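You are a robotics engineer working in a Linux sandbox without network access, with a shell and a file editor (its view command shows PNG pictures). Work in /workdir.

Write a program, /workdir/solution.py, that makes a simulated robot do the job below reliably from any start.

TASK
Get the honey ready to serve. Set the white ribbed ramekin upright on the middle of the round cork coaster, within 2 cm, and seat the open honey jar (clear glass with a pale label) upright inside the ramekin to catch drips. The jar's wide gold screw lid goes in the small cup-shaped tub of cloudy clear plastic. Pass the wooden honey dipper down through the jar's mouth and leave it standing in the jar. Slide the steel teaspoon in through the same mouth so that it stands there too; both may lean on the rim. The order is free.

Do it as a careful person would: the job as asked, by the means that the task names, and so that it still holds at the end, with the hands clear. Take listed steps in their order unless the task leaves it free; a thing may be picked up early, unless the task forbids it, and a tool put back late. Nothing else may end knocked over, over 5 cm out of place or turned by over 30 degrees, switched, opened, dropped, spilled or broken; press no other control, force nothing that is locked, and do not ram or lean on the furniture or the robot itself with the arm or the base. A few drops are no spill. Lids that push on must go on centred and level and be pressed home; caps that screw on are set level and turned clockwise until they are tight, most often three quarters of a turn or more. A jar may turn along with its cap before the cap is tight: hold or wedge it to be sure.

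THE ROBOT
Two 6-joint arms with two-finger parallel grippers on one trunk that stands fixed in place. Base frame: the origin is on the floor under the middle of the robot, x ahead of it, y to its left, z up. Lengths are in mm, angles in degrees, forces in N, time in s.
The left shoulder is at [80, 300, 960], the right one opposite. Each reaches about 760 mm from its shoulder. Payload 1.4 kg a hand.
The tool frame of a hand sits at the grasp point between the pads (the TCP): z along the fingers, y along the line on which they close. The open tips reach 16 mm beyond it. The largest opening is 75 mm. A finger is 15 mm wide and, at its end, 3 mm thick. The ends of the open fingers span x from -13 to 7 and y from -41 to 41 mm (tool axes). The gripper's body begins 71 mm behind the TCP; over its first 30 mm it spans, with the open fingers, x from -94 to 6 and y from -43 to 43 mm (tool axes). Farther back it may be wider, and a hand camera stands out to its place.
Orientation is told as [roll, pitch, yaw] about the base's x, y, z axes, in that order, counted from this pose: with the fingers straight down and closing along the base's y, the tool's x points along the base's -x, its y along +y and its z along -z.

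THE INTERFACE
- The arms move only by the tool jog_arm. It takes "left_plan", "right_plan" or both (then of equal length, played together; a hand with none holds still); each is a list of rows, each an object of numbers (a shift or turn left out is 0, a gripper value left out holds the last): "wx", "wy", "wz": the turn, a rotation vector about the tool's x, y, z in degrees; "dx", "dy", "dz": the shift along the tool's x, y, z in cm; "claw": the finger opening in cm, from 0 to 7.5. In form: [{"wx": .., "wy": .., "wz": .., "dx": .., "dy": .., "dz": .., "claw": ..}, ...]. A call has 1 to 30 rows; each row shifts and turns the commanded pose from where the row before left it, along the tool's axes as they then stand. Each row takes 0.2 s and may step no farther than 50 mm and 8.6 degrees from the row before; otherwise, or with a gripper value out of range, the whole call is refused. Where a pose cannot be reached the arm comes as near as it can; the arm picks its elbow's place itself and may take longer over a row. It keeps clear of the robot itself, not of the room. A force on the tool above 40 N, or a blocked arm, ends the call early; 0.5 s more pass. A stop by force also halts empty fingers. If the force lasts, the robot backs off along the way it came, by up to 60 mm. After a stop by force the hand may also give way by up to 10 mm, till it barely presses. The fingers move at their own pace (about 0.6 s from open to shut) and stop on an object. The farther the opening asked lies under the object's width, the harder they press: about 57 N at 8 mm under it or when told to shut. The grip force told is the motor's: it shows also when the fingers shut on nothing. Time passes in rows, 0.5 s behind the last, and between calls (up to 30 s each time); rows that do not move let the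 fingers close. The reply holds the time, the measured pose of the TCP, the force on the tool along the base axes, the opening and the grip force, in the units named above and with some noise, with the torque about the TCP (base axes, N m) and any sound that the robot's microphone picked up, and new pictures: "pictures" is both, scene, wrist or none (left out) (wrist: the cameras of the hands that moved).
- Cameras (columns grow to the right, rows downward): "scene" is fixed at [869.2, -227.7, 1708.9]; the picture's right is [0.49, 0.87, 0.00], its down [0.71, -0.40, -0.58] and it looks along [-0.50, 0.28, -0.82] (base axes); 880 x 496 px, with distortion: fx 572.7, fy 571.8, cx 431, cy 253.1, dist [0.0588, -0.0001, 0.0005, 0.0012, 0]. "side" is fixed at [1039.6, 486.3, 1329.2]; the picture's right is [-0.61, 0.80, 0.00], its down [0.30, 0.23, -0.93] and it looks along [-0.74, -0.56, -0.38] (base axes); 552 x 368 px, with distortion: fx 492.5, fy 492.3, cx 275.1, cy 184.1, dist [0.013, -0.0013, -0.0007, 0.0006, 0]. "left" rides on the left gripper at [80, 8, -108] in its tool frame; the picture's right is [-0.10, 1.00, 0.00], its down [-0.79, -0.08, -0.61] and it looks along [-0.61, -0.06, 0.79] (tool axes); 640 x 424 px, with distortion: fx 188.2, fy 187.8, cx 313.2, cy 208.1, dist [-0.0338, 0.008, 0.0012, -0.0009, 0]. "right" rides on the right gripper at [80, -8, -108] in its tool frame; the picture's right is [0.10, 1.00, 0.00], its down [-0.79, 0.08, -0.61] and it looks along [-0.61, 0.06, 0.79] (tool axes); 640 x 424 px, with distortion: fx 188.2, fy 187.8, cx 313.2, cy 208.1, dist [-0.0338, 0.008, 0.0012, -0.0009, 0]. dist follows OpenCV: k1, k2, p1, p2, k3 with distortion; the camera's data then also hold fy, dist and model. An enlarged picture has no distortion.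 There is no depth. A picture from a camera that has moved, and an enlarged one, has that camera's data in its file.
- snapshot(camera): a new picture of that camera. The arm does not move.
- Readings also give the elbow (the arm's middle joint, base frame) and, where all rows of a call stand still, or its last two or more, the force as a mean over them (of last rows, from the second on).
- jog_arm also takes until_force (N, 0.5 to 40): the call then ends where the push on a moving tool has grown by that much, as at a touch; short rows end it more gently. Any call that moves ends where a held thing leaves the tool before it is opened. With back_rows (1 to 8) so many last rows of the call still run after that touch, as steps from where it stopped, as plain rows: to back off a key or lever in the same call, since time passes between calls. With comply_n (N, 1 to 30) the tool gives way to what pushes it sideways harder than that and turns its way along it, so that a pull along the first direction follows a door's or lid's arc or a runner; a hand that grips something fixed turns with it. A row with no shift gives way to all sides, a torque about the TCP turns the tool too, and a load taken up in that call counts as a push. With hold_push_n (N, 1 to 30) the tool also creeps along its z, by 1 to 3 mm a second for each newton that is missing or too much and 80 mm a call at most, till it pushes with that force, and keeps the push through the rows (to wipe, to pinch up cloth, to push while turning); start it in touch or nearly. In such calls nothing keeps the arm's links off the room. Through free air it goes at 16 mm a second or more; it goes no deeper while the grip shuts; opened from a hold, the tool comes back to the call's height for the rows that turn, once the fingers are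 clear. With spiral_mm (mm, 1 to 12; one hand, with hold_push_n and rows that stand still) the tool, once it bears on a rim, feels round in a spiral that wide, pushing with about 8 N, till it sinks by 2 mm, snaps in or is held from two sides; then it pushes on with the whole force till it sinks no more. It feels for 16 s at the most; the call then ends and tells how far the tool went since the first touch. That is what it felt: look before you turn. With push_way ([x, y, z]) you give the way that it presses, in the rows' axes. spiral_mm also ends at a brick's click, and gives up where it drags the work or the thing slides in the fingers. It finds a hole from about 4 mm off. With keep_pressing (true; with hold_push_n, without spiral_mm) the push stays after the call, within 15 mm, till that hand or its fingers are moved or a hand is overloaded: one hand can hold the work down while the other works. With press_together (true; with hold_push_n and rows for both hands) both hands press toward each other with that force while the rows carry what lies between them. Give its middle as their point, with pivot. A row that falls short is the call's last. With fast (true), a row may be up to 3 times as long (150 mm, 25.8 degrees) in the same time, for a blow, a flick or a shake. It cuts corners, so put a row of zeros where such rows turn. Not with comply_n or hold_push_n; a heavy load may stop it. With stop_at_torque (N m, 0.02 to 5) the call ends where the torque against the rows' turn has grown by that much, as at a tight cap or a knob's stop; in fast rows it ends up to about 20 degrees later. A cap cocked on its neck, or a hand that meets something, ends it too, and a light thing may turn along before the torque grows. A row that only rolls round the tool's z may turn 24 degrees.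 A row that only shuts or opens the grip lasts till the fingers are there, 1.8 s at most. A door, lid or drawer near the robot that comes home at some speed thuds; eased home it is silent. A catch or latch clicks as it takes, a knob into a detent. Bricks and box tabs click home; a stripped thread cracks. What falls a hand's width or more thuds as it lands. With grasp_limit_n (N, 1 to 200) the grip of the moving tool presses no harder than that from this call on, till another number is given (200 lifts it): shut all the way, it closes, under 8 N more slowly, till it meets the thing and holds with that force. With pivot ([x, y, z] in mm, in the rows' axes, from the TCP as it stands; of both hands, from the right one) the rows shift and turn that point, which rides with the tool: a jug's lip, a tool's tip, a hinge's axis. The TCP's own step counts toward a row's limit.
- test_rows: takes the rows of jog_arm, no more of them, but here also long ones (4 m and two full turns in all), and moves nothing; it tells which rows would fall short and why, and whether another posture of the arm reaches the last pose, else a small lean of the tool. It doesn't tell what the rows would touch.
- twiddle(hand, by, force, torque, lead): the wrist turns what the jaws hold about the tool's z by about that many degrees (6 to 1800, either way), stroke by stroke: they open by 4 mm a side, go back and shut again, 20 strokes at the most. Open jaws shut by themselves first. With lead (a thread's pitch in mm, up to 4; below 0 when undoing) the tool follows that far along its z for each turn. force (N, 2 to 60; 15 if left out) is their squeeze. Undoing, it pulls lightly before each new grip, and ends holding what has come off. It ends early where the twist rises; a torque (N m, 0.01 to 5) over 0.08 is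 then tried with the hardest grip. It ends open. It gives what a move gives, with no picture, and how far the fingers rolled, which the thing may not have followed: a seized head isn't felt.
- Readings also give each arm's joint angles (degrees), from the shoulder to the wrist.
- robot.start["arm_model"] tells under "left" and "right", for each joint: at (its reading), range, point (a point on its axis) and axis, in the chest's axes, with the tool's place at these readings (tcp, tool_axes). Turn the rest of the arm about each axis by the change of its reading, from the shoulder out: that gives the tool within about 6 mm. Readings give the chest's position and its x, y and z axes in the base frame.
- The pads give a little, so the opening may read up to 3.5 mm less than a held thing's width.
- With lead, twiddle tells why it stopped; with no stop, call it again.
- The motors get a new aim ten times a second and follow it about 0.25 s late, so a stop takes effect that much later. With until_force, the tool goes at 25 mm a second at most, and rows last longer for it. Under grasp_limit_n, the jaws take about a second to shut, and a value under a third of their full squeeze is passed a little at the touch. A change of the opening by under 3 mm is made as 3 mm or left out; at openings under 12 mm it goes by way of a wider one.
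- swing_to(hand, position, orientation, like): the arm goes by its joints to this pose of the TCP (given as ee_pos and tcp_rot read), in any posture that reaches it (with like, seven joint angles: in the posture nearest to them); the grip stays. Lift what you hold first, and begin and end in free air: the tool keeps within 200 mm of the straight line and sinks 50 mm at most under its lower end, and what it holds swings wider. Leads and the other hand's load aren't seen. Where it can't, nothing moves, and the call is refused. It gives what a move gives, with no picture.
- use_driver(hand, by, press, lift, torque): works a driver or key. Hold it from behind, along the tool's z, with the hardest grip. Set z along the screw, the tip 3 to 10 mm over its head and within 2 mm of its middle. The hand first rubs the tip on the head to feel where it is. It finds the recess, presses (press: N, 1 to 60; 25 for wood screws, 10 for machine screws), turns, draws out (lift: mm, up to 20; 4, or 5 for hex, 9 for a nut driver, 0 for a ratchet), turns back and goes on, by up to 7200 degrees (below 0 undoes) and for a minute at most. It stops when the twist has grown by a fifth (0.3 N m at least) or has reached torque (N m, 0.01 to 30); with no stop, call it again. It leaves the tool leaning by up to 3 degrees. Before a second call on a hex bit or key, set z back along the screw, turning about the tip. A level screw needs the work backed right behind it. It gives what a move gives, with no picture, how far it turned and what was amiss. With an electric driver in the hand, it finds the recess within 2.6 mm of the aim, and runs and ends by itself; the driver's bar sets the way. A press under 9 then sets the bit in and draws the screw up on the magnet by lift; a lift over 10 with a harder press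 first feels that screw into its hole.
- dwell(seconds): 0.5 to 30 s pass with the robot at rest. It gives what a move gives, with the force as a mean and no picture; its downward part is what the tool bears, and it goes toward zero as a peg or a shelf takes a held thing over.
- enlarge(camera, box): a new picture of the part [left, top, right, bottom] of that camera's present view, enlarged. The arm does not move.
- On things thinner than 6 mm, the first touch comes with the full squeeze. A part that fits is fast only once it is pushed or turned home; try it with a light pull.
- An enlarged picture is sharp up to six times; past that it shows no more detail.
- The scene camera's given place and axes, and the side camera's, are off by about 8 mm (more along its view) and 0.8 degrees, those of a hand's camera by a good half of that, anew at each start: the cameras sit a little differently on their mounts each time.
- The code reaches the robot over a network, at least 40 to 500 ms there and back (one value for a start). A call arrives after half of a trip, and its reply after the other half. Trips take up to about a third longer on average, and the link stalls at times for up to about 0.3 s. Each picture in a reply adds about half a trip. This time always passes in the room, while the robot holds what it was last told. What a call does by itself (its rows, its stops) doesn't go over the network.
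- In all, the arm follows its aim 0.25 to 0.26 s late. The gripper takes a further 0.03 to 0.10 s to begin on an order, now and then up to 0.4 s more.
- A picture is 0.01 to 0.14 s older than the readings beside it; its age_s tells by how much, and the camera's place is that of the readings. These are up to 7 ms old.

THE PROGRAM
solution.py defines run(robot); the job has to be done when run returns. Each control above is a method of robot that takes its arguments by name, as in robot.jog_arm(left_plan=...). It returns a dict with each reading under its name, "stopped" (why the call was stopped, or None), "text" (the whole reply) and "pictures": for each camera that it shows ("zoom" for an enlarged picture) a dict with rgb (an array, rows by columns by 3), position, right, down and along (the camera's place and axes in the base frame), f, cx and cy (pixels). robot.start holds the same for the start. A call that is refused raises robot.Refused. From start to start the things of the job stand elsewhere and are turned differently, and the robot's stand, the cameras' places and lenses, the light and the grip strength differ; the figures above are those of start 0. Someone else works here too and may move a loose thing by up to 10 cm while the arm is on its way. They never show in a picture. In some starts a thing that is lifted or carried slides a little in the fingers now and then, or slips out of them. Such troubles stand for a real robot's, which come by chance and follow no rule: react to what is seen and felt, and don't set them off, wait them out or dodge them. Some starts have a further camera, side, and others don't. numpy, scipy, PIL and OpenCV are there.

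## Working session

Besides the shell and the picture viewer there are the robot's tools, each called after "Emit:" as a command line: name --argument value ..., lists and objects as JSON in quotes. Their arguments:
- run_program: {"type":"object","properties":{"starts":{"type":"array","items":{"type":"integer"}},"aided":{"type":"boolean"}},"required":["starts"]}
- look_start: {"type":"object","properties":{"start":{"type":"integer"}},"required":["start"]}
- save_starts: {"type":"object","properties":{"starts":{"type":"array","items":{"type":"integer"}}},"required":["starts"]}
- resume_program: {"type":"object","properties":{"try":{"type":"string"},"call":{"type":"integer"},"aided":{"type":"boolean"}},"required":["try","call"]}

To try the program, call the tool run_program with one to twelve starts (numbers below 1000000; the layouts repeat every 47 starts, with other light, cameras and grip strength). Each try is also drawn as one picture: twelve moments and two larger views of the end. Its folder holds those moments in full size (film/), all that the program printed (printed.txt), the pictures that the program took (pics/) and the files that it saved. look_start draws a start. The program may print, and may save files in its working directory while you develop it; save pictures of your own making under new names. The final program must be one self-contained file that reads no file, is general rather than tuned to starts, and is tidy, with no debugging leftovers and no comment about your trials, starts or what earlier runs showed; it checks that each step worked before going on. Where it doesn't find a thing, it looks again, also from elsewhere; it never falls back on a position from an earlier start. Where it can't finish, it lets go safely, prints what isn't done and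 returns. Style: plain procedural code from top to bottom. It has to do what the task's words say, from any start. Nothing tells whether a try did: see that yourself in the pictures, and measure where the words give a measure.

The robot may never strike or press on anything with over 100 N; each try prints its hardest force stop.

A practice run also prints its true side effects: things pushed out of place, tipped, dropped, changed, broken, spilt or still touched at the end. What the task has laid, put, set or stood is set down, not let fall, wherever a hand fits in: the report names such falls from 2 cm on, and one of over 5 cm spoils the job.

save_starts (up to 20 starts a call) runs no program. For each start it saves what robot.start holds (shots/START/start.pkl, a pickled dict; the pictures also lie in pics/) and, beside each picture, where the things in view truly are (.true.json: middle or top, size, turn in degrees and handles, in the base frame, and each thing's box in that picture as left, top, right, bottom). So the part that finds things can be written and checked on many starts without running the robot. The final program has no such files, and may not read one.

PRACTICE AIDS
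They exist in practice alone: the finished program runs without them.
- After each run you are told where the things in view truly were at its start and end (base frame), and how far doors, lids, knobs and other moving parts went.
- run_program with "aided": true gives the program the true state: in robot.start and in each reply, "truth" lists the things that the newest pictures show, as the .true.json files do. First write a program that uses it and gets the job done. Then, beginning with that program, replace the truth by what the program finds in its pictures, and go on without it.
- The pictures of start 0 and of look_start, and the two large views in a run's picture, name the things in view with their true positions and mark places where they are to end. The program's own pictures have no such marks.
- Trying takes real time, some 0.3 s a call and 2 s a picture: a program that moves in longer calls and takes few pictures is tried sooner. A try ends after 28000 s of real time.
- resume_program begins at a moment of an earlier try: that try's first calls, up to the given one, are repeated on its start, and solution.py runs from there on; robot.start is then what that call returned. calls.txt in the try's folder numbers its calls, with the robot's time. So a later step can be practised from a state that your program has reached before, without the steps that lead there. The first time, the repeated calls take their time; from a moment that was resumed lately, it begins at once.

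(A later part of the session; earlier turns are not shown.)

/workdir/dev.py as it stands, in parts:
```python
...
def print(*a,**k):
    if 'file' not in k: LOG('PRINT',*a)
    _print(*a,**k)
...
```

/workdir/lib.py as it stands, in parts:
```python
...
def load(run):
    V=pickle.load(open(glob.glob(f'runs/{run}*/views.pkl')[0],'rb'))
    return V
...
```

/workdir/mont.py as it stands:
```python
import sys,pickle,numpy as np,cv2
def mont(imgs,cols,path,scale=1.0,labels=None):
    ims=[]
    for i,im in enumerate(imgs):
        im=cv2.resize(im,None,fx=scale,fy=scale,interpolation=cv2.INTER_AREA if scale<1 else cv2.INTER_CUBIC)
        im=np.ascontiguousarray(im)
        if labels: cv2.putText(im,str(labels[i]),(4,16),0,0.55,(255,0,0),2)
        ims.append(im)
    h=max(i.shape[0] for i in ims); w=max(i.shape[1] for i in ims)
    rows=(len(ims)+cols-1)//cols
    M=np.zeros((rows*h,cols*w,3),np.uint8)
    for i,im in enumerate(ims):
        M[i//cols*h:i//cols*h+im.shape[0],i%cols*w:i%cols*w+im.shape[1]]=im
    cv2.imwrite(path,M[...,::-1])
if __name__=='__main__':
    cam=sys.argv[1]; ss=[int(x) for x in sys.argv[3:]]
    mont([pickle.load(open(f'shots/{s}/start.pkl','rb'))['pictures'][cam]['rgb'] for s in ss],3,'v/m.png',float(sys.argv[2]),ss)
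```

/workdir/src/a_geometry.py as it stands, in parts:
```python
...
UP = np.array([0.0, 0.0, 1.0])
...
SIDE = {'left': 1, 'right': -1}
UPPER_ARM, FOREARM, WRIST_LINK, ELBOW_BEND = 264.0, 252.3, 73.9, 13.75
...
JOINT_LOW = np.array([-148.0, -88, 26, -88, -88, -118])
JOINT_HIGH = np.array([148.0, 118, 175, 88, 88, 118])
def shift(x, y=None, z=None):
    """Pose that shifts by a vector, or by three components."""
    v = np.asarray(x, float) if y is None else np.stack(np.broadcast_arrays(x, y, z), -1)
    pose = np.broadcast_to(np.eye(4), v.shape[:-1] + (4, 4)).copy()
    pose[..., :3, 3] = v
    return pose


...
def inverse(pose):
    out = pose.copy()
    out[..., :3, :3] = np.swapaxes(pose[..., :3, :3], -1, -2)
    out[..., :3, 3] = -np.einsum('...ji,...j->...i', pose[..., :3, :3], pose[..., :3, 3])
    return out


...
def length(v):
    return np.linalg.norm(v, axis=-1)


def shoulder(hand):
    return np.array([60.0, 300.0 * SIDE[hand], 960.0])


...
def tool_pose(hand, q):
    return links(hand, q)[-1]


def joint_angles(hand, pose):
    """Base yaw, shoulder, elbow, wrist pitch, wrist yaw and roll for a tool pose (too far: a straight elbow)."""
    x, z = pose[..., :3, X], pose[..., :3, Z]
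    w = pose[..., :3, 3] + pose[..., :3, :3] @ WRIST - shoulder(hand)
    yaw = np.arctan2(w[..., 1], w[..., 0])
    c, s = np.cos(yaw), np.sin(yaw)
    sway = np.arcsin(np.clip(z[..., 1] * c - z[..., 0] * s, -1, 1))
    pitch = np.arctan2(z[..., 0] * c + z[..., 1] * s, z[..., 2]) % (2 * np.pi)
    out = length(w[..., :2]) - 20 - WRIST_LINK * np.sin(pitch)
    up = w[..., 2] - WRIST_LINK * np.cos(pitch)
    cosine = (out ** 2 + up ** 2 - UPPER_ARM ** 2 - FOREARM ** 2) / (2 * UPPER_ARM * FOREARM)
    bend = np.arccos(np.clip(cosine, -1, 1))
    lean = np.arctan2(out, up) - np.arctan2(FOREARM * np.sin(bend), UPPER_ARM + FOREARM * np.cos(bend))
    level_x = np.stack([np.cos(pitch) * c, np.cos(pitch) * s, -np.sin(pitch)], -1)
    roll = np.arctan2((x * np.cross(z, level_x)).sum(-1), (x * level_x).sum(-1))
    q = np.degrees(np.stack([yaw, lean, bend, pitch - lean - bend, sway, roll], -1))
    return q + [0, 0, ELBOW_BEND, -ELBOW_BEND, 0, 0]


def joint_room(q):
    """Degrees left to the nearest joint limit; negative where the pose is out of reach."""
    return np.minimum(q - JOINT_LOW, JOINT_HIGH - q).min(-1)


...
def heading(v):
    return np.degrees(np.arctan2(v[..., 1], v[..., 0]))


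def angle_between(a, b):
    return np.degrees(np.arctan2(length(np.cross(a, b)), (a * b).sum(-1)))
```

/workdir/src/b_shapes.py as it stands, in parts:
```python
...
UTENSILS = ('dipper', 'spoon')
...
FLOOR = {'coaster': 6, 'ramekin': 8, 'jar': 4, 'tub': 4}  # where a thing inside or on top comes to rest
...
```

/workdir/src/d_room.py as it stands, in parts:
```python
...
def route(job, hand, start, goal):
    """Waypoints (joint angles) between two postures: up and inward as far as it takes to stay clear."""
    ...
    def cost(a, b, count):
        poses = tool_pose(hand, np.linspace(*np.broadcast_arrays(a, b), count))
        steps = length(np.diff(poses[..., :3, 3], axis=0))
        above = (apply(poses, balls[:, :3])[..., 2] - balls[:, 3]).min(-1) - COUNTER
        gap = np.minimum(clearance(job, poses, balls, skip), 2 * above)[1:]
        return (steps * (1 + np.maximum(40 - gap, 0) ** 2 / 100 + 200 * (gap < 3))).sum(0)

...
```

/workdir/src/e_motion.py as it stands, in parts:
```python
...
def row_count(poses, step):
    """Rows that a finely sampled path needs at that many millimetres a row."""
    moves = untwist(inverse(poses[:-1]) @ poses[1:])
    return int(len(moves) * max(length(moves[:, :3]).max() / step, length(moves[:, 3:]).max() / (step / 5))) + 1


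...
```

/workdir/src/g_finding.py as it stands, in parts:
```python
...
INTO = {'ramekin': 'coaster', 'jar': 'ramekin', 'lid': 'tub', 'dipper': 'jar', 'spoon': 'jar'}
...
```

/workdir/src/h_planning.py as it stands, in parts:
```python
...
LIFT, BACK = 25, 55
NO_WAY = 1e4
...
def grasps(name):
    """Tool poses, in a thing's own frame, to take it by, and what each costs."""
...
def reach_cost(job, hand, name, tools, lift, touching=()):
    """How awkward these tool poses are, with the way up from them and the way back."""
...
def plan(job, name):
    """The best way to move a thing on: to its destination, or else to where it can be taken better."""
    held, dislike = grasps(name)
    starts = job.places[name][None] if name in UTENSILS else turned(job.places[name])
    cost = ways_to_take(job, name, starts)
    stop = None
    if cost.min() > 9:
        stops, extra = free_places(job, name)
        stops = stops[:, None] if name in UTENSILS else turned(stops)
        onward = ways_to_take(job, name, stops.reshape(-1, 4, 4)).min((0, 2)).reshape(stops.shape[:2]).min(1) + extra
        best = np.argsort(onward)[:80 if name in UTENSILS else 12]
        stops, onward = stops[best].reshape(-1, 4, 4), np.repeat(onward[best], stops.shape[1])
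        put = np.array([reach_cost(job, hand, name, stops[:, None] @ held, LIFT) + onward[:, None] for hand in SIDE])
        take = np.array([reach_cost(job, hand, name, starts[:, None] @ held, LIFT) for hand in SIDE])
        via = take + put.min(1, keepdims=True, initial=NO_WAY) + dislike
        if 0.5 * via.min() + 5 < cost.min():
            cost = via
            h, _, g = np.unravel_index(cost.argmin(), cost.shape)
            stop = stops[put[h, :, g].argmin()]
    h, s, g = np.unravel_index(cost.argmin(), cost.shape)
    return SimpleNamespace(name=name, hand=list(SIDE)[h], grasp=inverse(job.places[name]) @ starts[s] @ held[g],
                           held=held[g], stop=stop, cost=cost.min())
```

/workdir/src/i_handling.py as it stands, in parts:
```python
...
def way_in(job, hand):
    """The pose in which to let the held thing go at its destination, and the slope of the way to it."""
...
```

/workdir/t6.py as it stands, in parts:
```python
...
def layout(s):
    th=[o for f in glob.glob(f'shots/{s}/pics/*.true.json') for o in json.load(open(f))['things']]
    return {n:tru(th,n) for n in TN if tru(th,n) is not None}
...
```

```bash
cd /workdir && sed -n '100,290p' runs/022_start9/log.txt | grep -v "look_at scene\|look_at side\|steps" | cut -c1-190
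```

```text
[198  217] PLAN dipper right cost 2.73 tilt 15.5 held [-10.7  -1.5 -46.9] stop None
[199  229]  fingers 28 -> 28.0 0.0
[201  236]  settle 1 miss [ 1.8 -0.5  1.7] trim [0. 0. 0.]
[202  236] look_at right dipper dip0.86 moved 1.27 err [ 3.7  2.3 -3.7]
[204  239]  settle 2 miss [-0.6 -0.1  0.5] trim [ 0.1  0.  -0. ]
[212  247]  touch 8 at -0.79 miss [-0.4  0.8  0.8] F [1.1 3.8 7.3]
[213  248]  fingers 0 -> 7.7 40.5
[214  250]  settle 1 miss [1.6 0.  1.4] trim [-0.   0.2 -0.1]
[215  250]  in_hand 0.86 change [ 2.1 -2.2  5.8 -1.7  4.5 -0.7] err [ 5.4 -2.9 -3.8] tilt 91.14 9 w 7.7
[215  250]  way_in tip [ 7.  12.2  4. ] axis [ 11.4  19.8 -97.4] way [ -8.8 -15.2 100. ]
[221  265]  settle 4 miss [-1.3 -1.4  3.5] trim [-1.2  0.2  0. ]
[222  265]  in_hand 0.64 change [ 3.  -1.  -1.   0.6  3.1 -0.6] err [10.7  3.8  2.1] tilt 164.09 101 w 7.7
[226  269]  settle 4 miss [ 0.1  1.4 -2.1] trim [-0.2  0.3 -0.4]
[228  269]  line_up 12.68 score 0.95 jar0.61 jar0.46 relerr [ 3.2  2.4 -1.1] tilt 173.51 98
[229  272]  settle 1 miss [-0.5 -0.3  2. ] trim [-0.2  0.3 -0.4]
[231  272]  line_up 1.42 score 0.87 jar0.59 jar0.46 relerr [3.  1.8 0. ] tilt 167.51 107
[232  274]  settle 1 miss [-0.3  0.4  3.4] trim [-0.2  0.3 -0.4]
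[250  297]  touch 18 at -2.73 miss [-2.4 -1.5  2.7] F [0.9 0.  2.7]
[251  297]  in_hand 0.34 change [ 0. -0.  0.  0.  0.  0.] err [ 7.6  6.7 -0.8] tilt 166.04 108 w 7.7
[253  300]  fingers 28 -> 27.6 0.0
[254  301]  settle 1 miss [1.3 0.8 0.6] trim [-0.2  0.1 -0. ]
[266  306] search tub scene False ['tub0.16'] 
[268  306] home lid True 0.73 relerr [ 2.1  1.6 -0.9] true rel [  0.   0. -24.] 2
[270  306] home ramekin True 0.52 relerr [-0.4  0.6  0. ] true rel [ 6.  1. 26.] 0
[272  306] home jar True 0.52 relerr [0.2 0.5 0. ] true rel [ 2.  1. 33.] 0
[274  306] home dipper True 0.57 relerr [2.  0.3 1.1] true rel [ -5. -10.  20.] 114
[275  306] PLAN spoon left cost 6.99 tilt 20.0 held [ -7.8   0.  -49.1] stop [460. 150.]
[276  319]  fingers 26 -> 25.5 0.1
[278  323]  settle 1 miss [ 1.8  0.1 -0. ] trim [0. 0. 0.]
[279  323] look_at left spoon spo0.66 moved 5.02 err [ 1.1 -2.7 -0. ]
[280  325]  settle 1 miss [ 0.1  0.4 -1.7] trim [0. 0. 0.]
[288  334]  touch 8 at -0.71 miss [-0.8 -0.1  0.7] F [ 3.3 -0.7 10.3]
[289  336]  fingers 0 -> 8.0 31.9
[290  337]  settle 1 miss [ 2.7 -1.   3. ] trim [-0.1  0.1  0.1]
[291  337]  in_hand 0.5 change [ 6.2 -0.9 11.1  0.  19.2 -4.7] err [11.4  2.4 -4.9] tilt 109.71 2 w 8.0
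[294  348]  settle 1 miss [-0.2 -1.7  2.4] trim [-0.1  0.1  0.1]
[302  357]  touch 8 at 1.87 miss [-1.   1.1 -1.9] F [ 3.1 -0.2  9.8]
[304  359]  fingers 26 -> 26.2 0.0
[305  361]  settle 1 miss [1.9 2.1 2.4] trim [-0.1  0.2  0.1]
[317  366] search tub scene False ['tub0.22'] 
[319  366] home lid True 0.73 relerr [ 2.   1.5 -1.2] true rel [  0.   0. -24.] 2
[321  366] home ramekin True 0.52 relerr [-0.3  0.6 -0. ] true rel [ 6.  1. 26.] 0
[323  366] home jar True 0.52 relerr [0.3 0.7 0. ] true rel [ 2.  1. 33.] 0
[325  366] home dipper True 0.56 relerr [ 1.9 -0.   1. ] true rel [ -5. -10.  20.] 114
[326  366] PLAN spoon left cost 4.1 tilt 10.0 held [ -8.3   0.  -47.1] stop None
[327  378]  fingers 26 -> 26.2 0.1
[329  383]  settle 1 miss [ 0.1 -0.2  0.8] trim [0. 0. 0.]
[330  383] look_at left spoon spo0.78 moved 2.24 err [ 3.9 -2.  -0. ]
[331  386]  settle 1 miss [-1.  -0.8 -0.9] trim [0. 0. 0.]
[339  394]  touch 8 at -1.0 miss [-0.4  0.6  1. ] F [ 3.4  1.7 10. ]
[340  396]  fingers 0 -> 8.0 36.3
[341  397]  settle 1 miss [-0.4 -1.7  1.9] trim [ 0. -0.  0.]
[342  397]  in_hand 0.89 change [ 3.6 -0.7  0.6 -1.3 -1.   2. ] err [ 5.6  0.  -2.5] tilt 89.0 3 w 8.0
[342  397]  way_in tip [-18.8  12.2   4. ] axis [ -6.6   4.5 -99.7] way [ 17.4 -11.2 100. ]
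[345  411]  settle 1 miss [ 1.8 -1.3  3. ] trim [ 0. -0.  0.]
[346  411]  in_hand 0.74 change [ 0.7 -0.9 -0.9 -0.4 -0.5  1.8] err [12.   4.   1.5] tilt 174.0 85 w 8.0
[348  413]  settle 2 miss [0.1 0.8 2.2] trim [-0.2 -0.3 -0.2]
[350  413]  line_up 7.42 score 0.77 jar0.50 jar0.38 relerr [ 1.1 -0.3  0.3] tilt 175.48 87
[352  417]  settle 2 miss [-0.2  0.1 -2.2] trim [-0.  -0.1 -0.1]
[354  417]  line_up 5.75 score 0.77 jar0.51 jar0.39 relerr [ 1.6 -2.  -2.1] tilt 175.86 87
[355  419]  settle 1 miss [ 1.1 -0.   0.7] trim [-0.  -0.1 -0.1]
[357  419]  line_up 2.0 score 0.81 jar0.52 jar0.40 relerr [ 0.9 -0.1 -1.1] tilt 175.89 86
[361  424]  settle 4 miss [-0.8 -0.1 -2.7] trim [-0.1 -0.3 -0.5]
[381  449]  touch 20 at -2.33 miss [-4.   3.6  2.3] F [-1.4  0.3  1.3]
[382  449]  in_hand 0.43 change [-13.   -9.3  -4.8   3.9 -19.6  -1.2] err [ 0.2 13.5  3.9] tilt 157.84 87 w 8.0
[384  453]  in_hand 0.75 change [17.5  1.1 -5.3 -1.6 18.7 -2.3] err [11.3  4.2  2.4] tilt 174.04 87 w 8.0
[387  457]  settle 3 miss [ 0.1  1.1 -0.4] trim [ 0.1 -0.2 -0.7]
[389  457]  line_up 9.53 score 0.72 jar0.54 jar0.38 relerr [ 1.8  0.  -0. ] tilt 176.98 88
[392  461]  settle 3 miss [ 1.3 -0.1  0.4] trim [-0.1 -0.1 -0.4]
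[394  461]  line_up 4.87 score 0.76 jar0.54 jar0.38 relerr [ 1.  -1.6 -1.8] tilt 176.31 86
[394  461] PRINT Trying again: the left arm cannot reach there.
[397  475]  settle 1 miss [-0.8 -1.4 -1.6] trim [-0.1 -0.1 -0.4]
[406  485]  touch 9 at 0.44 miss [-2.   1.6 -0.4] F [2.5 0.1 8. ]
[408  488]  fingers 26 -> 25.9 0.0
[409  489]  settle 1 miss [ 1.7  2.5 -1.1] trim [-0.1 -0.2 -0. ]
[421  494] search tub scene False ['tub0.19'] 
[423  494] home lid True 0.73 relerr [ 2.   1.5 -1.2] true rel [  0.   0. -24.] 2
[425  494] home ramekin True 0.47 relerr [-0.5  1.2  0. ] true rel [ 6.  1. 26.] 0
[427  494] home jar True 0.51 relerr [-0.1 -0.6 -0. ] true rel [ 0.  4. 33.] 0
[429  494] home dipper True 0.54 relerr [2.8 1.  1.7] true rel [ -6. -10.  20.] 114
[430  494] PLAN spoon left cost 4.67 tilt 20.0 held [ -7.8   0.  -49.1] stop None
[431  506]  fingers 26 -> 25.9 0.2
[433  512]  settle 1 miss [ 2.5 -0.5  3.4] trim [0. 0. 0.]
[434  512] look_at left spoon spo0.83 moved 2.08 err [ 5.  -1.8  0. ]
[435  514]  settle 1 miss [-0.3 -0.1  0.1] trim [0. 0. 0.]
[443  523]  touch 8 at -0.51 miss [-0.6 -0.   0.5] F [3.2 1.9 6.5]
[444  525]  fingers 0 -> 7.7 40.7
[445  526]  settle 1 miss [ 1.1 -1.2  2.5] trim [ 0.1 -0.1  0. ]
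[446  526]  in_hand 0.84 change [-0.8  1.5  2.2 -0.2  0.7  1.8] err [ 5.7 -0.5  1.3] tilt 90.65 4 w 7.7
[446  526]  way_in tip [-16.8  -5.2   4. ] axis [ -0.2 -13.2 -99.1] way [ 13.8   5.5 100. ]
[456  546]  settle 8 miss [-1.   0.2  2.5] trim [-1.9 -2.6 -2.2]
[457  546]  in_hand 0.81 change [ 0.9 -0.8 -1.6 -0.5 -0.7  0.4] err [9.6 8.3 2.4] tilt 172.17 91 w 7.7
[462  551]  settle 5 miss [ 0.6 -0.1  2.3] trim [ 1.  -0.2 -0.3]
[464  551]  line_up 9.33 score 0.73 jar0.51 jar0.39 relerr [1.4 2.  0.8] tilt 169.84 92
[466  555]  settle 2 miss [-0.6  0.4  2.8] trim [ 0.5 -0.3 -0.1]
[468  555]  line_up 1.55 score 0.78 jar0.52 jar0.39 relerr [ 1.6  1.1 -0.8] tilt 173.01 93
[471  559]  settle 3 miss [ 0.3 -0.4  1.6] trim [-0.  -0.6 -0.2]
[489  581]  touch 18 at -0.52 miss [-4.5  3.3  0.5] F [ 5.8 -3.   2.3]
[490  581]  in_hand 0.51 change [16.9 -4.8 -7.   2.3 18.   2.9] err [22.2 -1.9  6.2] tilt 157.2 94 w 7.7
[492  585]  in_hand 0.79 change [-12.4  -0.2  -0.1  -0.5 -16.8  -1.3] err [12.2  7.9  1.2] tilt 173.18 93 w 7.7
[493  587]  settle 1 miss [-1.2  0.3 -2.9] trim [-0.1 -0.4 -0.4]
[495  587]  line_up 10.58 score 0.72 jar0.52 jar0.38 relerr [ 1.8 -0.6 -1.3] tilt 171.05 92
[497  590]  settle 2 miss [-0.1  0.4  1.6] trim [-0.4 -0.5 -0.3]
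[499  590]  line_up 3.07 score 0.77 jar0.51 jar0.38 relerr [ 1.5  0.  -1.6] tilt 172.15 93
[500  592]  settle 1 miss [ 0.4 -0.4 -1. ] trim [-0.4 -0.5 -0.3]
[502  592]  line_up 3.33 score 0.8 jar0.51 jar0.37 relerr [ 2.4  1.3 -2.8] tilt 171.61 93
[505  596]  settle 3 miss [-0.1 -0.1  3.3] trim [-0.1 -0.2 -0.1]
[523  618]  touch 18 at 1.41 miss [-4.6  3.6 -1.4] F [-0.8  0.9  0.4]
[524  618]  in_hand 0.52 change [16.9 -4.9 -4.7  2.7 18.   7. ] err [21.3 -2.1  5.9] tilt 156.97 94 w 7.7
[526  622]  in_hand 0.67 change [-6.4 -2.3 -1.   2.8 -5.6 -6.8] err [7.3 9.3 3.3] tilt 163.68 105 w 7.7
[526  622] PRINT Trying again: the left arm cannot reach there.
[529  635]  settle 1 miss [-1.3  0.   0.6] trim [-0.1  0.  -0.6]
[537  643]  touch 8 at 0.13 miss [ 0.   0.8 -0.1] F [0.6 1.4 5.6]
[539  645]  fingers 26 -> 25.5 0.0
[540  647]  settle 1 miss [3.4 0.6 1.8] trim [-0.1  0.1  0.1]
[552  652] search tub scene False ['tub0.15'] 
[554  652] home lid True 0.73 relerr [ 2.1  1.6 -1.1] true rel [  0.   0. -24.] 2
[556  652] home ramekin True 0.49 relerr [-0.4  0.2 -0. ] true rel [ 6.  2. 26.] 0
[558  652] home jar True 0.47 relerr [-0.1  0.3  0. ] true rel [-3.  0. 33.] 0
[560  652] home dipper True 0.45 relerr [0.6 1.1 1.2] true rel [  2. -11.  20.] 113
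[561  652] PLAN spoon left cost 2.96 tilt 20.0 held [ -7.8   0.  -49.1] stop None
[562  664]  fingers 26 -> 25.5 0.1
[565  671]  settle 2 miss [ 0.2 -0.1 -0.3] trim [ 0.2 -0.2 -0.3]
[566  671] look_at left spoon spo0.83 moved 2.32 err [ 4.4 -1.6 -0. ]
[569  675]  settle 3 miss [-0.7  1.1  1.7] trim [-0.2 -0.1  0. ]
[577  684]  touch 8 at -0.47 miss [0.3 0.6 0.5] F [4.2 0.6 6.2]
[578  685]  fingers 0 -> 7.3 37.3
[579  687]  settle 1 miss [ 0.5 -2.   0.7] trim [-0.3 -0.1  0.2]
[580  687]  in_hand 0.86 change [-0.2  2.3 -0.8 -0.3  0.4  1.5] err [6.  1.7 1.3] tilt 90.61 4 w 7.3
[580  687]  way_in tip [ 19.2 -10.7   4. ] axis [ 16.8  -8.3 -98.2] way [-25.9  16.2 100. ]
[584  701]  settle 2 miss [-1.3 -3.  -2.2] trim [-0.1 -0.5 -0.2]
[585  701]  in_hand 0.69 change [ 0.1 -1.2 -1.7 -1.  -4.8  2.3] err [9.7 5.1 2.7] tilt 173.89 100 w 7.3
[586  703]  settle 1 miss [-0.5 -1.7 -1. ] trim [-0.1 -0.5 -0.2]
[588  703]  line_up 3.7 score 0.77 jar0.48 jar0.34 relerr [0.8 1.3 0.7] tilt 166.37 104
[589  706]  settle 1 miss [-0.8 -1.5 -2.4] trim [-0.1 -0.5 -0.2]
[591  706]  line_up 4.08 score 0.78 jar0.48 jar0.36 relerr [ 1.8 -1.4 -0.5] tilt 168.3 102
[592  708]  settle 1 miss [ 0.7  0.4 -0.7] trim [-0.1 -0.5 -0.2]
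[594  708]  line_up 2.02 score 0.82 jar0.47 jar0.36 relerr [1.7 0.9 1.1] tilt 169.14 101
[596  712]  settle 2 miss [-0.6 -0.1 -2. ] trim [-0.  -0.4 -0.2]
[615  735]  touch 19 at 1.7 miss [-5.7  2.6 -1.7] F [-1.2  0.5  3.1]
[616  735]  in_hand 0.34 change [ 0. -0.  0.  0.  0.  0.] err [13.  -6.1  0. ] tilt 167.21 92 w 7.3
[618  738]  fingers 26 -> 26.6 0.2
[619  740]  settle 1 miss [-2.6  1.7 -0.7] trim [ 0.1 -0.7  0.1]
[631  745] search tub scene False ['tub0.14'] 
[633  745] home lid True 0.73 relerr [ 1.9  1.4 -1.3] true rel [  0.   0. -24.] 2
[635  745] home ramekin True 0.46 relerr [-0.5  0.9 -0. ] true rel [ 7.  0. 26.] 0
[637  745] home jar True 0.45 relerr [ 1. -0.  0.] true rel [-3. -1. 33.] 0
[639  745] home dipper True 0.45 relerr [-3.8  1.  -0.8] true rel [ -4. -11.  22.] 76
[641  745] home spoon True 0.38 relerr [ 0.3 -0.1  1. ] true rel [-13.  10.  24.] 105
[641  745] END real 1289.22 pics 238
```

```bash
cd /workdir && grep "steps" runs/022_start9/log.txt | tail -8 | cut -c1-420; python - <<'E'
from lib import *
Q=pickle.load(open('runs/022_start9/q.pkl','rb'))
for q in Q:
    if 358<=q[0]<=381: print(q[0],'aim',q[3],'trim',q[5],'read',q[6])
S=pickle.load(open('shots/0/start.pkl','rb')); print([j['range'] for j in S['arm_model']['left']['joints']] if 'joints' in S['arm_model']['left'] else S['arm_model']['left'])
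E
```

```text
[381  449]    steps [[-2.3 1.1 123.3] [-0.6 0.1 115.6] [0.5 -0.2 108.0] [0.9 0.3 100.6] [0.8 0.1 94.2] [-0.7 0.8 85.6] [-0.3 0.8 78.1] [0.6 0.3 69.0] [-0.4 0.1 61.7] [0.0 0.3 53.0] [0.3 -0.3 46.9] [0.2 -0.3 43.5] [-0.2 -0.4 41.0] [-0.4 -0.4 36.7] [-0.5 1.3 33.5] [-0.4 1.8 29.5] [-2.1 1.4 27.2]]
[406  485]    steps [[-1.3 -1.4 34.6] [-1.3 -1.4 30.9] [-1.1 -1.4 27.7] [-0.4 -1.3 24.5] [0.2 -0.7 20.1] [0.3 0.4 17.0]]
[443  523]    steps [[-0.7 -0.1 25.5] [-0.3 0.0 19.5] [0.8 0.0 16.9] [0.4 -0.5 13.0] [0.1 -0.4 9.1]]
[489  581]    steps [[-1.0 -0.6 124.6] [-0.5 -1.8 116.2] [0.1 -2.0 108.8] [-1.0 0.4 100.4] [-0.3 0.7 93.8] [-0.9 0.3 86.2] [-0.3 0.8 75.9] [0.3 0.6 68.9] [-0.8 0.8 63.8] [-0.3 0.2 53.5] [-0.2 -0.6 46.5] [1.1 -0.2 43.8] [0.4 0.1 40.1] [0.8 -0.6 35.4] [0.2 -0.4 32.3] [0.0 -0.8 28.6]]
[523  618]    steps [[1.6 -0.0 120.6] [0.4 -0.8 113.5] [0.6 -0.0 105.9] [1.1 -0.7 98.8] [-0.3 0.1 90.5] [0.6 0.9 81.3] [0.5 0.3 74.4] [0.3 -0.7 65.8] [-0.2 0.0 58.6] [-0.7 -0.4 51.0] [-0.5 0.7 46.4] [-0.4 0.1 41.7] [-0.8 0.0 38.1] [0.4 -0.3 32.3] [-0.3 0.4 30.3]]
[537  643]    steps [[-3.2 0.2 38.2] [-1.2 0.2 30.2] [-1.0 0.0 28.3] [0.1 0.1 24.7] [0.3 0.3 21.2] [0.3 -0.0 17.7]]
[577  684]    steps [[-0.5 1.3 26.6] [-1.1 1.1 23.4] [0.0 0.9 19.8] [0.1 -0.3 15.4] [-0.1 -0.3 11.2] [0.3 -0.2 8.2]]
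[615  735]    steps [[0.0 0.5 130.1] [1.3 -0.3 119.9] [-0.9 0.8 112.7] [0.7 0.1 103.5] [0.2 0.7 96.9] [0.5 0.1 88.1] [-1.7 1.7 83.6] [1.3 -1.3 71.7] [-1.1 0.2 67.0] [1.5 0.1 55.8] [0.7 -0.6 49.1] [1.6 -1.2 42.2] [0.1 -0.5 39.2] [-1.8 -0.6 37.0] [-0.6 -0.9 32.0] [-0.8 0.2 29.6]]
358 aim [-30.84  48.2   29.37  28.51   2.64   4.45] trim [ 0.13 -0.03 -0.12 -0.15  0.03  0.25] read [-30.57  48.42  29.51  28.67   2.15   4.68]
359 aim [-30.84  48.2   29.37  28.51   2.64   4.45] trim [ 0.   -0.18 -0.24 -0.23  0.12  0.14] read [-30.7   48.58  28.49  29.33   2.65   4.54]
360 aim [-30.84  48.2   29.37  28.51   2.64   4.45] trim [-0.1  -0.13 -0.29 -0.36  0.1   0.09] read [-30.71  48.61  28.51  29.27   2.66   4.53]
361 aim [-30.84  48.2   29.37  28.51   2.64   4.45] trim [-0.19 -0.12 -0.35 -0.48  0.07  0.05] read [-30.83  49.34  26.62  30.02   2.66   4.54]
362 aim [-30.84  45.35  36.6   24.13   2.63   4.45] trim [-0.19 -0.12 -0.35 -0.48  0.07  0.05] read [-30.85  46.15  35.59  24.55   2.7    4.53]
363 aim [-30.83  42.7   43.23  20.15   2.62   4.46] trim [-0.19 -0.27 -0.23 -0.27  0.07  0.03] read [-30.85  43.11  42.88  20.31   2.7    4.53]
364 aim [-30.82  41.13  47.84  17.11   2.62   4.46] trim [-0.19 -0.31 -0.2  -0.24  0.06  0.01] read [-30.87  41.17  48.02  17.1    2.72   4.52]
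365 aim [-30.81  39.87  51.85  14.36   2.61   4.46] trim [-0.18 -0.28 -0.21 -0.29  0.04 -0.01] read [-30.9   39.95  51.84  14.51   2.65   4.54]
366 aim [-30.81  38.84  55.42  11.81   2.6    4.46] trim [-0.15 -0.25 -0.23 -0.35  0.04 -0.03] read [-30.87  38.93  55.12  12.14   2.61   4.52]
367 aim [-30.8   38.04  58.58   9.45   2.6    4.46] trim [-0.12 -0.21 -0.25 -0.41  0.05 -0.04] read [-30.87  38.19  58.51   9.29   2.7    4.5 ]
368 aim [-30.79  37.26  61.71   7.11   2.59   4.47] trim [-0.1  -0.27 -0.2  -0.33  0.03 -0.05] read [-30.88  37.38  61.55   7.06   2.71   4.5 ]
369 aim [-30.79  36.66  64.51   4.91   2.58   4.47] trim [-0.08 -0.32 -0.17 -0.28  0.02 -0.05] read [-30.88  36.52  64.94   4.64   2.72   4.49]
370 aim [-30.78  36.07  67.27   2.73   2.58   4.47] trim [-0.04 -0.3  -0.19 -0.3   0.   -0.05] read [-30.8   36.34  66.8    3.06   2.64   4.52]
371 aim [-30.77  35.69  69.71   0.68   2.57   4.47] trim [-0.04 -0.32 -0.16 -0.29 -0.01 -0.06] read [-30.83  35.82  69.61   0.78   2.66   4.48]
372 aim [-30.76  35.38  71.63  -0.93   2.56   4.47] trim [-0.03 -0.34 -0.14 -0.29 -0.02 -0.06] read [-30.81  35.41  71.67  -0.87   2.75   4.48]
373 aim [-30.76  35.21  72.96  -2.1    2.56   4.48] trim [-0.02 -0.31 -0.15 -0.33 -0.05 -0.06] read [-30.8   35.2   72.86  -1.96   2.74   4.49]
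374 aim [-30.76  35.16  73.97  -3.05   2.56   4.48] trim [-0.02 -0.29 -0.17 -0.36 -0.08 -0.07] read [-30.76  35.1   73.68  -2.79   2.7    4.5 ]
375 aim [-30.75  35.13  74.93  -3.98   2.55   4.48] trim [-0.03 -0.28 -0.19 -0.35 -0.1  -0.07] read [-30.75  35.05  74.74  -3.8    2.69   4.5 ]
376 aim [-30.75  35.02  76.01  -4.96   2.55   4.48] trim [-0.05 -0.29 -0.18 -0.33 -0.13 -0.08] read [-30.88  35.03  75.67  -4.92   2.7    4.47]
377 aim [-30.75  34.99  76.98  -5.89   2.55   4.48] trim [-0.01 -0.36 -0.13 -0.24 -0.14 -0.07] read [-30.92  34.99  76.65  -5.86   2.74   4.46]
378 aim [-30.74  34.94  77.98  -6.84   2.54   4.48] trim [ 0.06 -0.44 -0.08 -0.14 -0.16 -0.05] read [-30.76  34.87  77.83  -7.42   2.56   4.48]
379 aim [-30.74  34.98  78.83  -7.74   2.54   4.48] trim [ 0.06 -0.59  0.02  0.1  -0.16 -0.04] read [-30.78  34.46  78.88  -8.43   2.55   4.34]
380 aim [-30.74  35.14  79.5   -8.56   2.54   4.48] trim [ 0.06 -0.59  0.02  0.1  -0.16 -0.04] read [-30.74  34.51  79.49  -9.71   2.48   4.34]
381 aim [-30.74  35.3   80.17  -9.39   2.54   4.48] trim [ 0.06 -0.59  0.02  0.1  -0.16 -0.04] read [-30.81  34.55  80.1  -10.9    2.54   4.37]
{'at': [0.19, 7.79, 0.0, 118.23, 53.68, 90.33, -0.27], 'range': [[-148.0, 173.0], [-88.0, 118.0], [0.0, 0.0], [2.0, 175.0], [-88.0, 88.0], [2.0, 178.0], [-118.0, 118.0]], 'point': [[60.0, 300.0, -40.9], [80.0, 299.9, 0.0], [80.0, 299.9, 0.0], [115.8, 299.8, 261.6], [349.2, 299.0, 166.0], [389.1, 298.9, 92.2], [349.8, 299.2, 56.7]], 'axis': [[0.0, 0.0, -1.0], [0.0034, 1.0, 0.0], [0.0, 0.0, 0.0], [0.0034, 1.0, 0.0], [0.0034, 1.0, 0.0], [1.0, -0.0034, 0.0052], [-0.0052, -0.0058, 1.0]], 'slides': [False, False, False, False, False, False, False], 'tcp': [306.5, 300.3, -74.5], 'tool_axes': [[-1.0, 0.008, -0.0052], [0.008, 1.0, 0.0058], [0.0052, 0.0058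, -1.0]]}
```

```bash
cd /workdir && cat > t8.py <<'E'
from lib import *
V=load('022_start5'); d=[d for d in V if d['call']<=143][-1]; Q=pickle.load(open('runs/022_start5/q.pkl','rb'))
q=[q for q in Q if q[0]==150][0]; q0=[q for q in Q if q[0]==146][0]
job=SimpleNamespace(places=d['places'],held='jar',reply={'right_width':52.8})
job.in_hand=inverse(tool_pose('right',q0[3]))@job.places['jar']
end,way=way_in(job,'right'); goal=shift(0,0,56)@end@inverse(job.in_hand)
path=[q[3]]
for w in route(job,'right',q[3],joint_angles('right',goal)):
    c=row_count(tool_pose('right',np.linspace(path[-1],w,20)),20); path+=[*np.linspace(path[-1],w,c+1)[1:],w]
print((tool_pose('right',np.array(path))@job.in_hand)[:,:3,3]); print(angle_between((tool_pose('right',np.array(path))@job.in_hand)[:,:3,2],UP))
E
python t8.py
```

```text
[[ 459.08  -33.85  925.16]
 [ 459.45  -33.62  940.11]
 [ 459.08  -33.85  955.16]
 [ 459.08  -33.85  955.16]
 [ 475.2   -30.23  963.63]
 [ 490.97  -27.17  971.26]
 [ 506.33  -24.7   978.05]
 [ 521.24  -22.81  984.  ]
 [ 535.64  -21.53  989.11]
 [ 549.47  -20.85  993.37]
 [ 562.7   -20.77  996.78]
 [ 575.26  -21.3   999.36]
 [ 587.11  -22.44 1001.1 ]
 [ 598.2   -24.17 1002.02]
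 [ 608.49  -26.5  1002.14]
 [ 617.94  -29.42 1001.46]
 [ 626.5   -32.9  1000.  ]
 [ 626.5   -32.9  1000.  ]
 [ 627.77  -32.31  985.65]
 [ 626.5   -32.9   970.  ]
 [ 626.5   -32.9   970.  ]]
[0.09 0.09 0.09 0.09 0.09 0.08 0.08 0.08 0.07 0.06 0.06 0.05 0.04 0.03 0.02 0.01 0.   0.   0.   0.   0.  ]
```

```bash
cd /workdir && python - <<'E'
import re
def sub(f,a,b,n=1):
    s=open(f).read(); assert s.count(a)>=1,(f,a); open(f,'w').write(s.replace(a,b) if n==0 else s.replace(a,b,n))
A='src/a_geometry.py'
sub(A,"""for a tool pose (too far: a straight elbow).\"\"\"""","""for a tool pose; if it is too far, for one short of it.\"\"\"""")
sub(A,"    bend = np.arccos(np.clip(cosine, -1, 1))\n","    bend = np.maximum(np.arccos(np.clip(cosine, -1, 1)), np.radians(JOINT_LOW[2] - ELBOW_BEND))\n")
sub(A,'''    """Degrees left to the nearest joint limit; negative where the pose is out of reach."""
    return np.minimum(q - JOINT_LOW, JOINT_HIGH - q).min(-1)
''','''    """Degrees left to the nearest joint limit; near a straight elbow, half the millimetres of reach that are left."""
    now, most = (np.cos(np.radians(elbow - ELBOW_BEND) / 2) for elbow in (q[..., 2], JOINT_LOW[2]))
    return np.minimum(np.minimum(q - JOINT_LOW, JOINT_HIGH - q).min(-1), (most - now) * (UPPER_ARM + FOREARM) / 2)
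''')
H='src/h_planning.py'
sub(H,'''        put = np.array([reach_cost(job, hand, name, stops[:, None] @ held, LIFT) + onward[:, None] for hand in SIDE])
        take = np.array([reach_cost(job, hand, name, starts[:, None] @ held, LIFT) for hand in SIDE])
        via = take + put.min(1, keepdims=True, initial=NO_WAY) + dislike
        if 0.5 * via.min() + 5 < cost.min():
''','''        put = np.array([reach_cost(job, hand, name, stops[:, None] @ held, LIFT) + 2 * onward[:, None] for hand in SIDE])
        take = np.array([reach_cost(job, hand, name, starts[:, None] @ held, LIFT) for hand in SIDE])
        via = take + put.min(1, keepdims=True, initial=NO_WAY) + dislike
        if via.min() < min(2 * cost.min() - 10, NO_WAY):
''')
E
(python t6.py 0 24 > /tmp/a.txt & python t6.py 24 47 > /tmp/b.txt; wait); cat /tmp/a.txt /tmp/b.txt
```

```text
 0 lid l 0 t40|ram r 0 t45|jar r 0 t56|dip r 9 t18 a110 b8>dip l 2 t16 a80 b8|spo l 11 t21 a110 b8>spo l 3 t8 a90 b8| 12s
 1 lid r 10 t44|ram r 13 t57|jar r 3 t72|dip r 4 t21 a80 b16|spo l 27 t40 a50 b0>spo r 9 t19 a80 b16| 5s
 2 lid l 3 t44|ram r 10 t54|jar r 1 t68|dip r 3 t23 a70 b0|spo l 10000 t43 a50 b16| 2s
 3 lid l 4 t44|ram r 6 t54|jar r 1 t68|dip r 14 t31 a120 b16>dip l 2 t16 a80 b8|spo l 11 t13 a80 b8>spo l 4 t13 a80 b8| 11s
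 4 lid l 0 t40|ram r 0 t45|jar l 0 t56|dip r 7 t10 a100 b8>dip r 3 t16 a80 b8|spo l 12 t21 a110 b8>spo l 3 t8 a90 b8| 16s
 5 lid l 0 t40|ram r 1 t48|jar r 0 t60|dip r 6 t21 a80 b16|spo l 8 t13 a80 b8>spo l 3 t10 a80 b0| 4s
 6 lid l 0 t40|ram r 0 t45|jar r 0 t56|dip r 8 t17 a110 b0>dip l 2 t13 a80 b0|spo l 2 t10 a80 b0| 9s
 7 lid l 0 t36|ram r 0 t48|jar r 0 t60|dip l 7 t23 a70 b0|spo l 8 t13 a100 b8>spo l 2 t10 a80 b0| 4s
 8 lid l 0 t40|ram r 0 t45|jar r 0 t56|dip r 5 t25 a70 b8|spo l 6 t10 a80 b0>spo l 2 t10 a80 b0| 3s
 9 lid l 0 t40|ram r 0 t51|jar r 0 t64|dip r 3 t13 a80 b0|spo l 7 t13 a80 b8>spo l 2 t10 a80 b0| 4s
10 lid l 0 t40|ram r 0 t45|jar r 0 t56|dip l 7 t16 a80 b8>dip l 2 t9 a90 b8|spo l 3 t8 a90 b8| 7s
11 lid l 0 t36|ram l 2 t51|jar l 0 t60|dip r 8 t27 a80 b24|spo l 17 t31 a120 b8>spo r 4 t13 a80 b8| 5s
12 lid l 0 t36|ram r 0 t45|jar l 0 t56|dip l 5 t21 a80 b16|spo l 5 t10 a80 b0>spo l 2 t10 a80 b0| 6s
13 lid l 0 t36|ram r 1 t48|jar r 0 t60|dip r 6 t21 a80 b16|spo l 2 t10 a80 b0| 1s
14 lid l 0 t40|ram r 0 t48|jar r 0 t60|dip r 9 t17 a110 b0>dip l 3 t9 a90 b8|spo l 3 t8 a90 b8| 8s
15 lid l 0 t44|ram r 3 t54|jar l 0 t56|dip r 6 t13 a80 b0>dip r 2 t13 a80 b0|spo l 10 t13 a100 b8>spo l 3 t8 a90 b8| 9s
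16 lid l 0 t44|ram r 0 t48|jar r 0 t60|dip l 9 t16 a80 b8|spo l 9 t20 a70 b0| 2s
17 lid l 0 t36|ram r 7 t54|jar l 0 t60|dip r 9 t10 a100 b8>dip r 3 t16 a80 b8|spo l 5 t10 a80 b0>spo l 2 t10 a80 b0| 13s
18 lid l 0 t40|ram r 0 t45|jar r 0 t60|dip r 3 t16 a80 b8|spo l 13 t21 a110 b8>spo l 3 t8 a90 b8| 7s
19 lid l 0 t40|ram r 0 t45|jar r 0 t56|dip r 3 t16 a80 b8|spo l 11 t30 a60 b0>spo l 3 t20 a70 b0| 4s
20 lid l 0 t36|ram r 1 t48|jar r 0 t60|dip r 5 t21 a80 b16|spo l 11 t21 a110 b8>spo l 3 t8 a90 b8| 7s
21 lid l 4 t44|ram r 9 t57|jar r 2 t72|dip r 17 t34 a100 b34>dip r 3 t16 a80 b8|spo l 32 t46 a50 b24>spo r 4 t13 a80 b8| 5s
22 lid l 0 t40|ram r 0 t45|jar r 0 t60|dip r 3 t16 a80 b8|spo l 12 t21 a110 b8>spo l 3 t8 a90 b8| 1s
23 lid l 0 t40|ram r 0 t51|jar r 0 t64|dip r 2 t13 a80 b0|spo l 12 t16 a90 b16| 1s
24 lid l 0 t44|ram r 0 t45|jar r 0 t56|dip r 4 t16 a80 b8|spo l 13 t24 a90 b24>spo l 3 t10 a80 b0| 7s
25 lid l 0 t44|ram r 0 t45|jar r 0 t56|dip r 2 t13 a80 b0|spo l 8 t8 a90 b8| 3s
26 lid l 4 t40|ram r 24 t45>ram l 10 t57|jar l 2 t72|dip r 7 t16 a80 b8|spo l 4 t8 a90 b8| 4s
27 lid l 0 t40|ram r 0 t45|jar r 0 t56|dip r 3 t16 a80 b8|spo l 6 t10 a80 b0>spo l 2 t10 a80 b0| 4s
28 lid l 0 t40|ram r 1 t51|jar r 0 t60|dip r 7 t16 a80 b8>dip r 3 t13 a80 b0|spo l 10 t13 a80 b8>spo l 3 t13 a80 b8| 12s
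29 lid l 0 t40|ram r 0 t48|jar r 0 t60|dip r 7 t16 a80 b8>dip r 3 t23 a70 b0|spo l 8 t16 a90 b16| 9s
30 lid l 0 t40|ram r 2 t54|jar l 0 t60|dip r 3 t16 a80 b8|spo l 6 t8 a90 b8| 3s
31 lid l 0 t44|ram r 0 t45|jar r 0 t56|dip r 2 t13 a80 b0|spo l 5 t8 a90 b8| 3s
32 lid l 0 t40|ram r 0 t45|jar r 0 t56|dip r 7 t13 a80 b0>dip r 2 t13 a80 b0|spo l 9 t20 a70 b0>spo l 3 t10 a80 b0| 11s
33 lid l 0 t40|ram r 4 t54|jar r 0 t64|dip r 9 t10 a100 b8>dip r 3 t16 a80 b8|spo l 4 t8 a90 b8| 7s
34 lid l 0 t40|ram r 0 t45|jar r 0 t56|dip r 3 t16 a80 b8|spo l 5 t10 a80 b0>spo l 2 t10 a80 b0| 3s
35 lid l 0 t40|ram r 0 t48|jar r 0 t60|dip r 2 t23 a70 b0|spo l 3 t8 a90 b8| 1s
36 lid l 0 t40|ram r 1 t51|jar l 0 t56|dip r 9 t18 a110 b8>dip l 2 t13 a80 b0|spo l 3 t8 a90 b8| 4s
37 lid l 0 t40|ram r 0 t48|jar r 0 t60|dip r 5 t21 a80 b16|spo l 7 t10 a80 b0>spo l 2 t10 a80 b0| 6s
38 lid l 0 t40|ram r 0 t42|jar r 0 t56|dip r 3 t16 a80 b8|spo l 9 t13 a100 b8>spo l 3 t8 a90 b8| 4s
39 lid l 0 t36|ram r 0 t51|jar r 0 t64|dip r 7 t10 a100 b8>dip r 2 t13 a80 b0|spo l 7 t13 a80 b8>spo l 2 t10 a80 b0| 10s
40 lid l 0 t40|ram r 3 t51|jar l 0 t56|dip r 7 t17 a110 b0>dip l 2 t13 a80 b0|spo l 5 t10 a80 b0>spo l 2 t10 a80 b0| 13s
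41 lid l 0 t40|ram r 0 t45|jar r 0 t56|dip r 7 t13 a80 b0>dip r 3 t23 a70 b0|spo l 8 t16 a90 b16| 5s
42 lid l 0 t36|ram r 0 t45|jar r 0 t56|dip r 3 t23 a70 b0|spo l 8 t20 a70 b0| 1s
43 lid l 0 t40|ram r 0 t45|jar r 0 t56|dip r 8 t10 a100 b8>dip r 3 t16 a80 b8|spo l 3 t8 a90 b8| 9s
44 lid l 0 t40|ram r 0 t45|jar r 0 t56|dip r 6 t13 a80 b0>dip r 2 t13 a80 b0|spo l 3 t10 a80 b0| 9s
45 lid l 0 t40|ram r 1 t51|jar l 0 t64|dip r 9 t10 a100 b8>dip r 3 t16 a80 b8|spo l 2 t10 a80 b0| 5s
46 lid l 0 t40|ram r 0 t45|jar r 0 t56|dip r 6 t9 a90 b8>dip r 2 t13 a80 b0|spo l 15 t34 a120 b16>spo r 3 t10 a80 b0| 13s
```

```bash
cd /workdir && cat > t9.py <<'E'
from t6 import *
job=SimpleNamespace(places=layout(2),held=None); print({n:p[:2,3] for n,p in job.places.items()}, heading(job.places['spoon'][:3,Z]))
for n in ('lid','ramekin','jar'): job.places[n]=shift(job.places[INTO[n]][:3,3]+UP*FLOOR[INTO[n]])
del job.places['dipper']
held,dis=grasps('spoon'); T=job.places['spoon']@held
for hand in SIDE:
    poses=np.stack([T,shift(UP*25)@T,T@shift(0,0,-BACK)]); q=joint_angles(hand,poses); room=joint_room(q).min(0)
    c=reach_cost(job,hand,'spoon',T,25)
    for i in np.argsort(-room)[:8]: print(hand,held[i,:3,3],angle_between(T[i,:3,Z],-UP).round(),room[i].round(1),q[0,i],c[i].round(1),dis[i].round(1))
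for s in range(47):
    L=layout(s)
    if 'spoon' in L:
        p=L['spoon']; e=p[:3]@[0,0,-45,1]; r=length((e-shoulder('left'))[:2])
        if r>560: print(s,p[:2,3],heading(p[:3,Z]).round(),r.round())
E
python t9.py
```

```text
{'ramekin': array([ 662., -315.]), 'coaster': array([ 691., -116.]), 'jar': array([ 516., -103.]), 'lid': array([560.,  10.]), 'tub': array([685.,  77.]), 'dipper': array([ 542., -236.]), 'spoon': array([671., 184.])} -177.0
left [-8.8  -1.25 14.57] 46.0 14.9 [ -6.18  49.03  59.83  26.79 -11.83 -22.87] 0.3 12.1
left [-8.95 -0.84 14.57] 43.0 10.5 [ -8.42  50.6   54.87  32.15  -4.57 -19.05] 1.2 8.2
left [-6.58 -3.43 -9.86] 51.0 9.3 [ -3.07  55.36  52.33  25.16 -20.97 -28.01] 3.1 13.0
left [-9.03 -0.43 14.57] 41.0 6.4 [-10.71  52.85  49.38  37.19   2.79 -15.59] 3.7 5.8
left [-7.1  -2.49 -9.86] 46.0 3.9 [ -5.64  57.41  44.78  33.53 -12.21 -22.47] 6.2 9.0
left [-9.06  0.   14.57] 40.0 2.4 [-13.    55.88  43.11  42.12  10.2  -12.39] 10000.0 5.0
left [ -7.78   0.   -40.9 ] 20.0 0.0 [-10.23  65.97  26.    68.52   4.49 -12.46] 10000.0 1.0
left [-9.6  -1.6  12.69] 26.0 0.0 [ -4.2   66.09  26.    74.02 -22.06 -12.05] 10000.0 8.4
right [-8.8  -1.25 14.57] 46.0 0.0 [ 46.32  70.7   26.    63.36 -41.89  26.77] 10000.0 12.1
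right [-9.16 -1.41 14.  ] 38.0 0.0 [ 45.1   70.36  26.    73.97 -36.63  32.38] 10000.0 10.4
right [-9.43 -1.53 13.37] 31.0 0.0 [ 43.78  70.53  26.    82.85 -30.85  36.32] 10000.0 9.1
right [ -7.86   3.26 -47.08] 19.0 0.0 [31.23 71.94 26.   83.55 18.74 26.58] 10000.0 7.4
right [ -7.34   3.11 -40.9 ] 25.0 0.0 [34.28 69.55 26.   59.16  2.51 34.68] 10000.0 8.1
right [ -6.49   2.86 -39.  ] 34.0 0.0 [35.64 69.73 26.   50.83 -3.94 35.77] 10000.0 9.4
right [ -7.86   3.26 -42.92] 19.0 0.0 [33.08 69.91 26.   67.26  8.5  32.74] 10000.0 7.4
right [ -8.04   3.31 -45.  ] 16.0 0.0 [32.06 70.73 26.   75.34 13.94 30.03] 10000.0 7.1
2 [671. 184.] -177.0 666.0
11 [614. 307.] -143.0 591.0
21 [692. 249.] 57.0 614.0
24 [614. 195.] 94.0 577.0
46 [596. 168.] 116.0 582.0
```

View /workdir/shots/2/pics/000_scene.png

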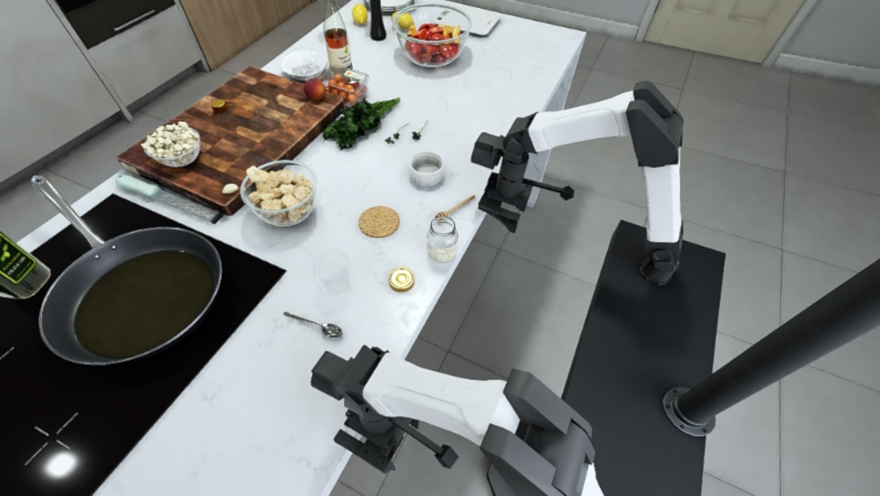

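```bash
cd /workdir && cat > ed.py <<'E'
def sub(f,a,b,n=1):
    import glob
    f=glob.glob(f'/workdir/src/{f}_*.py')[0] if len(f)==1 else f
    s=open(f).read(); assert s.count(a)>=1,(f,a); assert n==0 or s.count(a)==1,('many',f,a); open(f,'w').write(s.replace(a,b))
E
python - <<'E'
from ed import sub
sub('h','''        best = np.argsort(onward)[:80 if name in UTENSILS else 12]
''','''        if onward.min(initial=NO_WAY) < NO_WAY:  # a place from which it has to be moved once more is better than none
            onward = np.minimum(onward, extra + np.min([length(stops[:, 0, :3, 3] - shoulder(hand)) for hand in SIDE], axis=0) / 10)
        order, count = np.argsort(onward), 70 if name in UTENSILS else 8
        best = np.concatenate([order[:count], order[count::len(order) // count + 1]])
''')
E
python t6.py 0 4; python t6.py 26 27
```

```text
 0 lid l 0 t40|ram r 0 t45|jar r 0 t56|dip r 9 t18 a110 b8>dip l 2 t16 a80 b8|spo l 11 t21 a110 b8>spo l 3 t8 a90 b8| 2s
 1 lid r 10 t44|ram r 13 t57|jar r 3 t72|dip r 4 t21 a80 b16|spo l 27 t40 a50 b0>spo r 9 t19 a80 b16| 2s
 2 lid l 3 t44|ram r 10 t54|jar r 1 t68|dip r 3 t23 a70 b0|spo l 126 t46 a130 b24>spo r 17 t34 a120 b16>spo r 4 t8 a90 b8| 2s
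 3 lid l 4 t44|ram r 6 t54|jar r 1 t68|dip r 14 t31 a120 b16>dip l 2 t16 a80 b8|spo l 11 t13 a80 b8>spo l 4 t13 a80 b8| 2s
26 lid l 4 t40|ram r 24 t45>ram l 10 t57|jar l 2 t72|dip r 7 t16 a80 b8|spo l 4 t8 a90 b8| 1s
```

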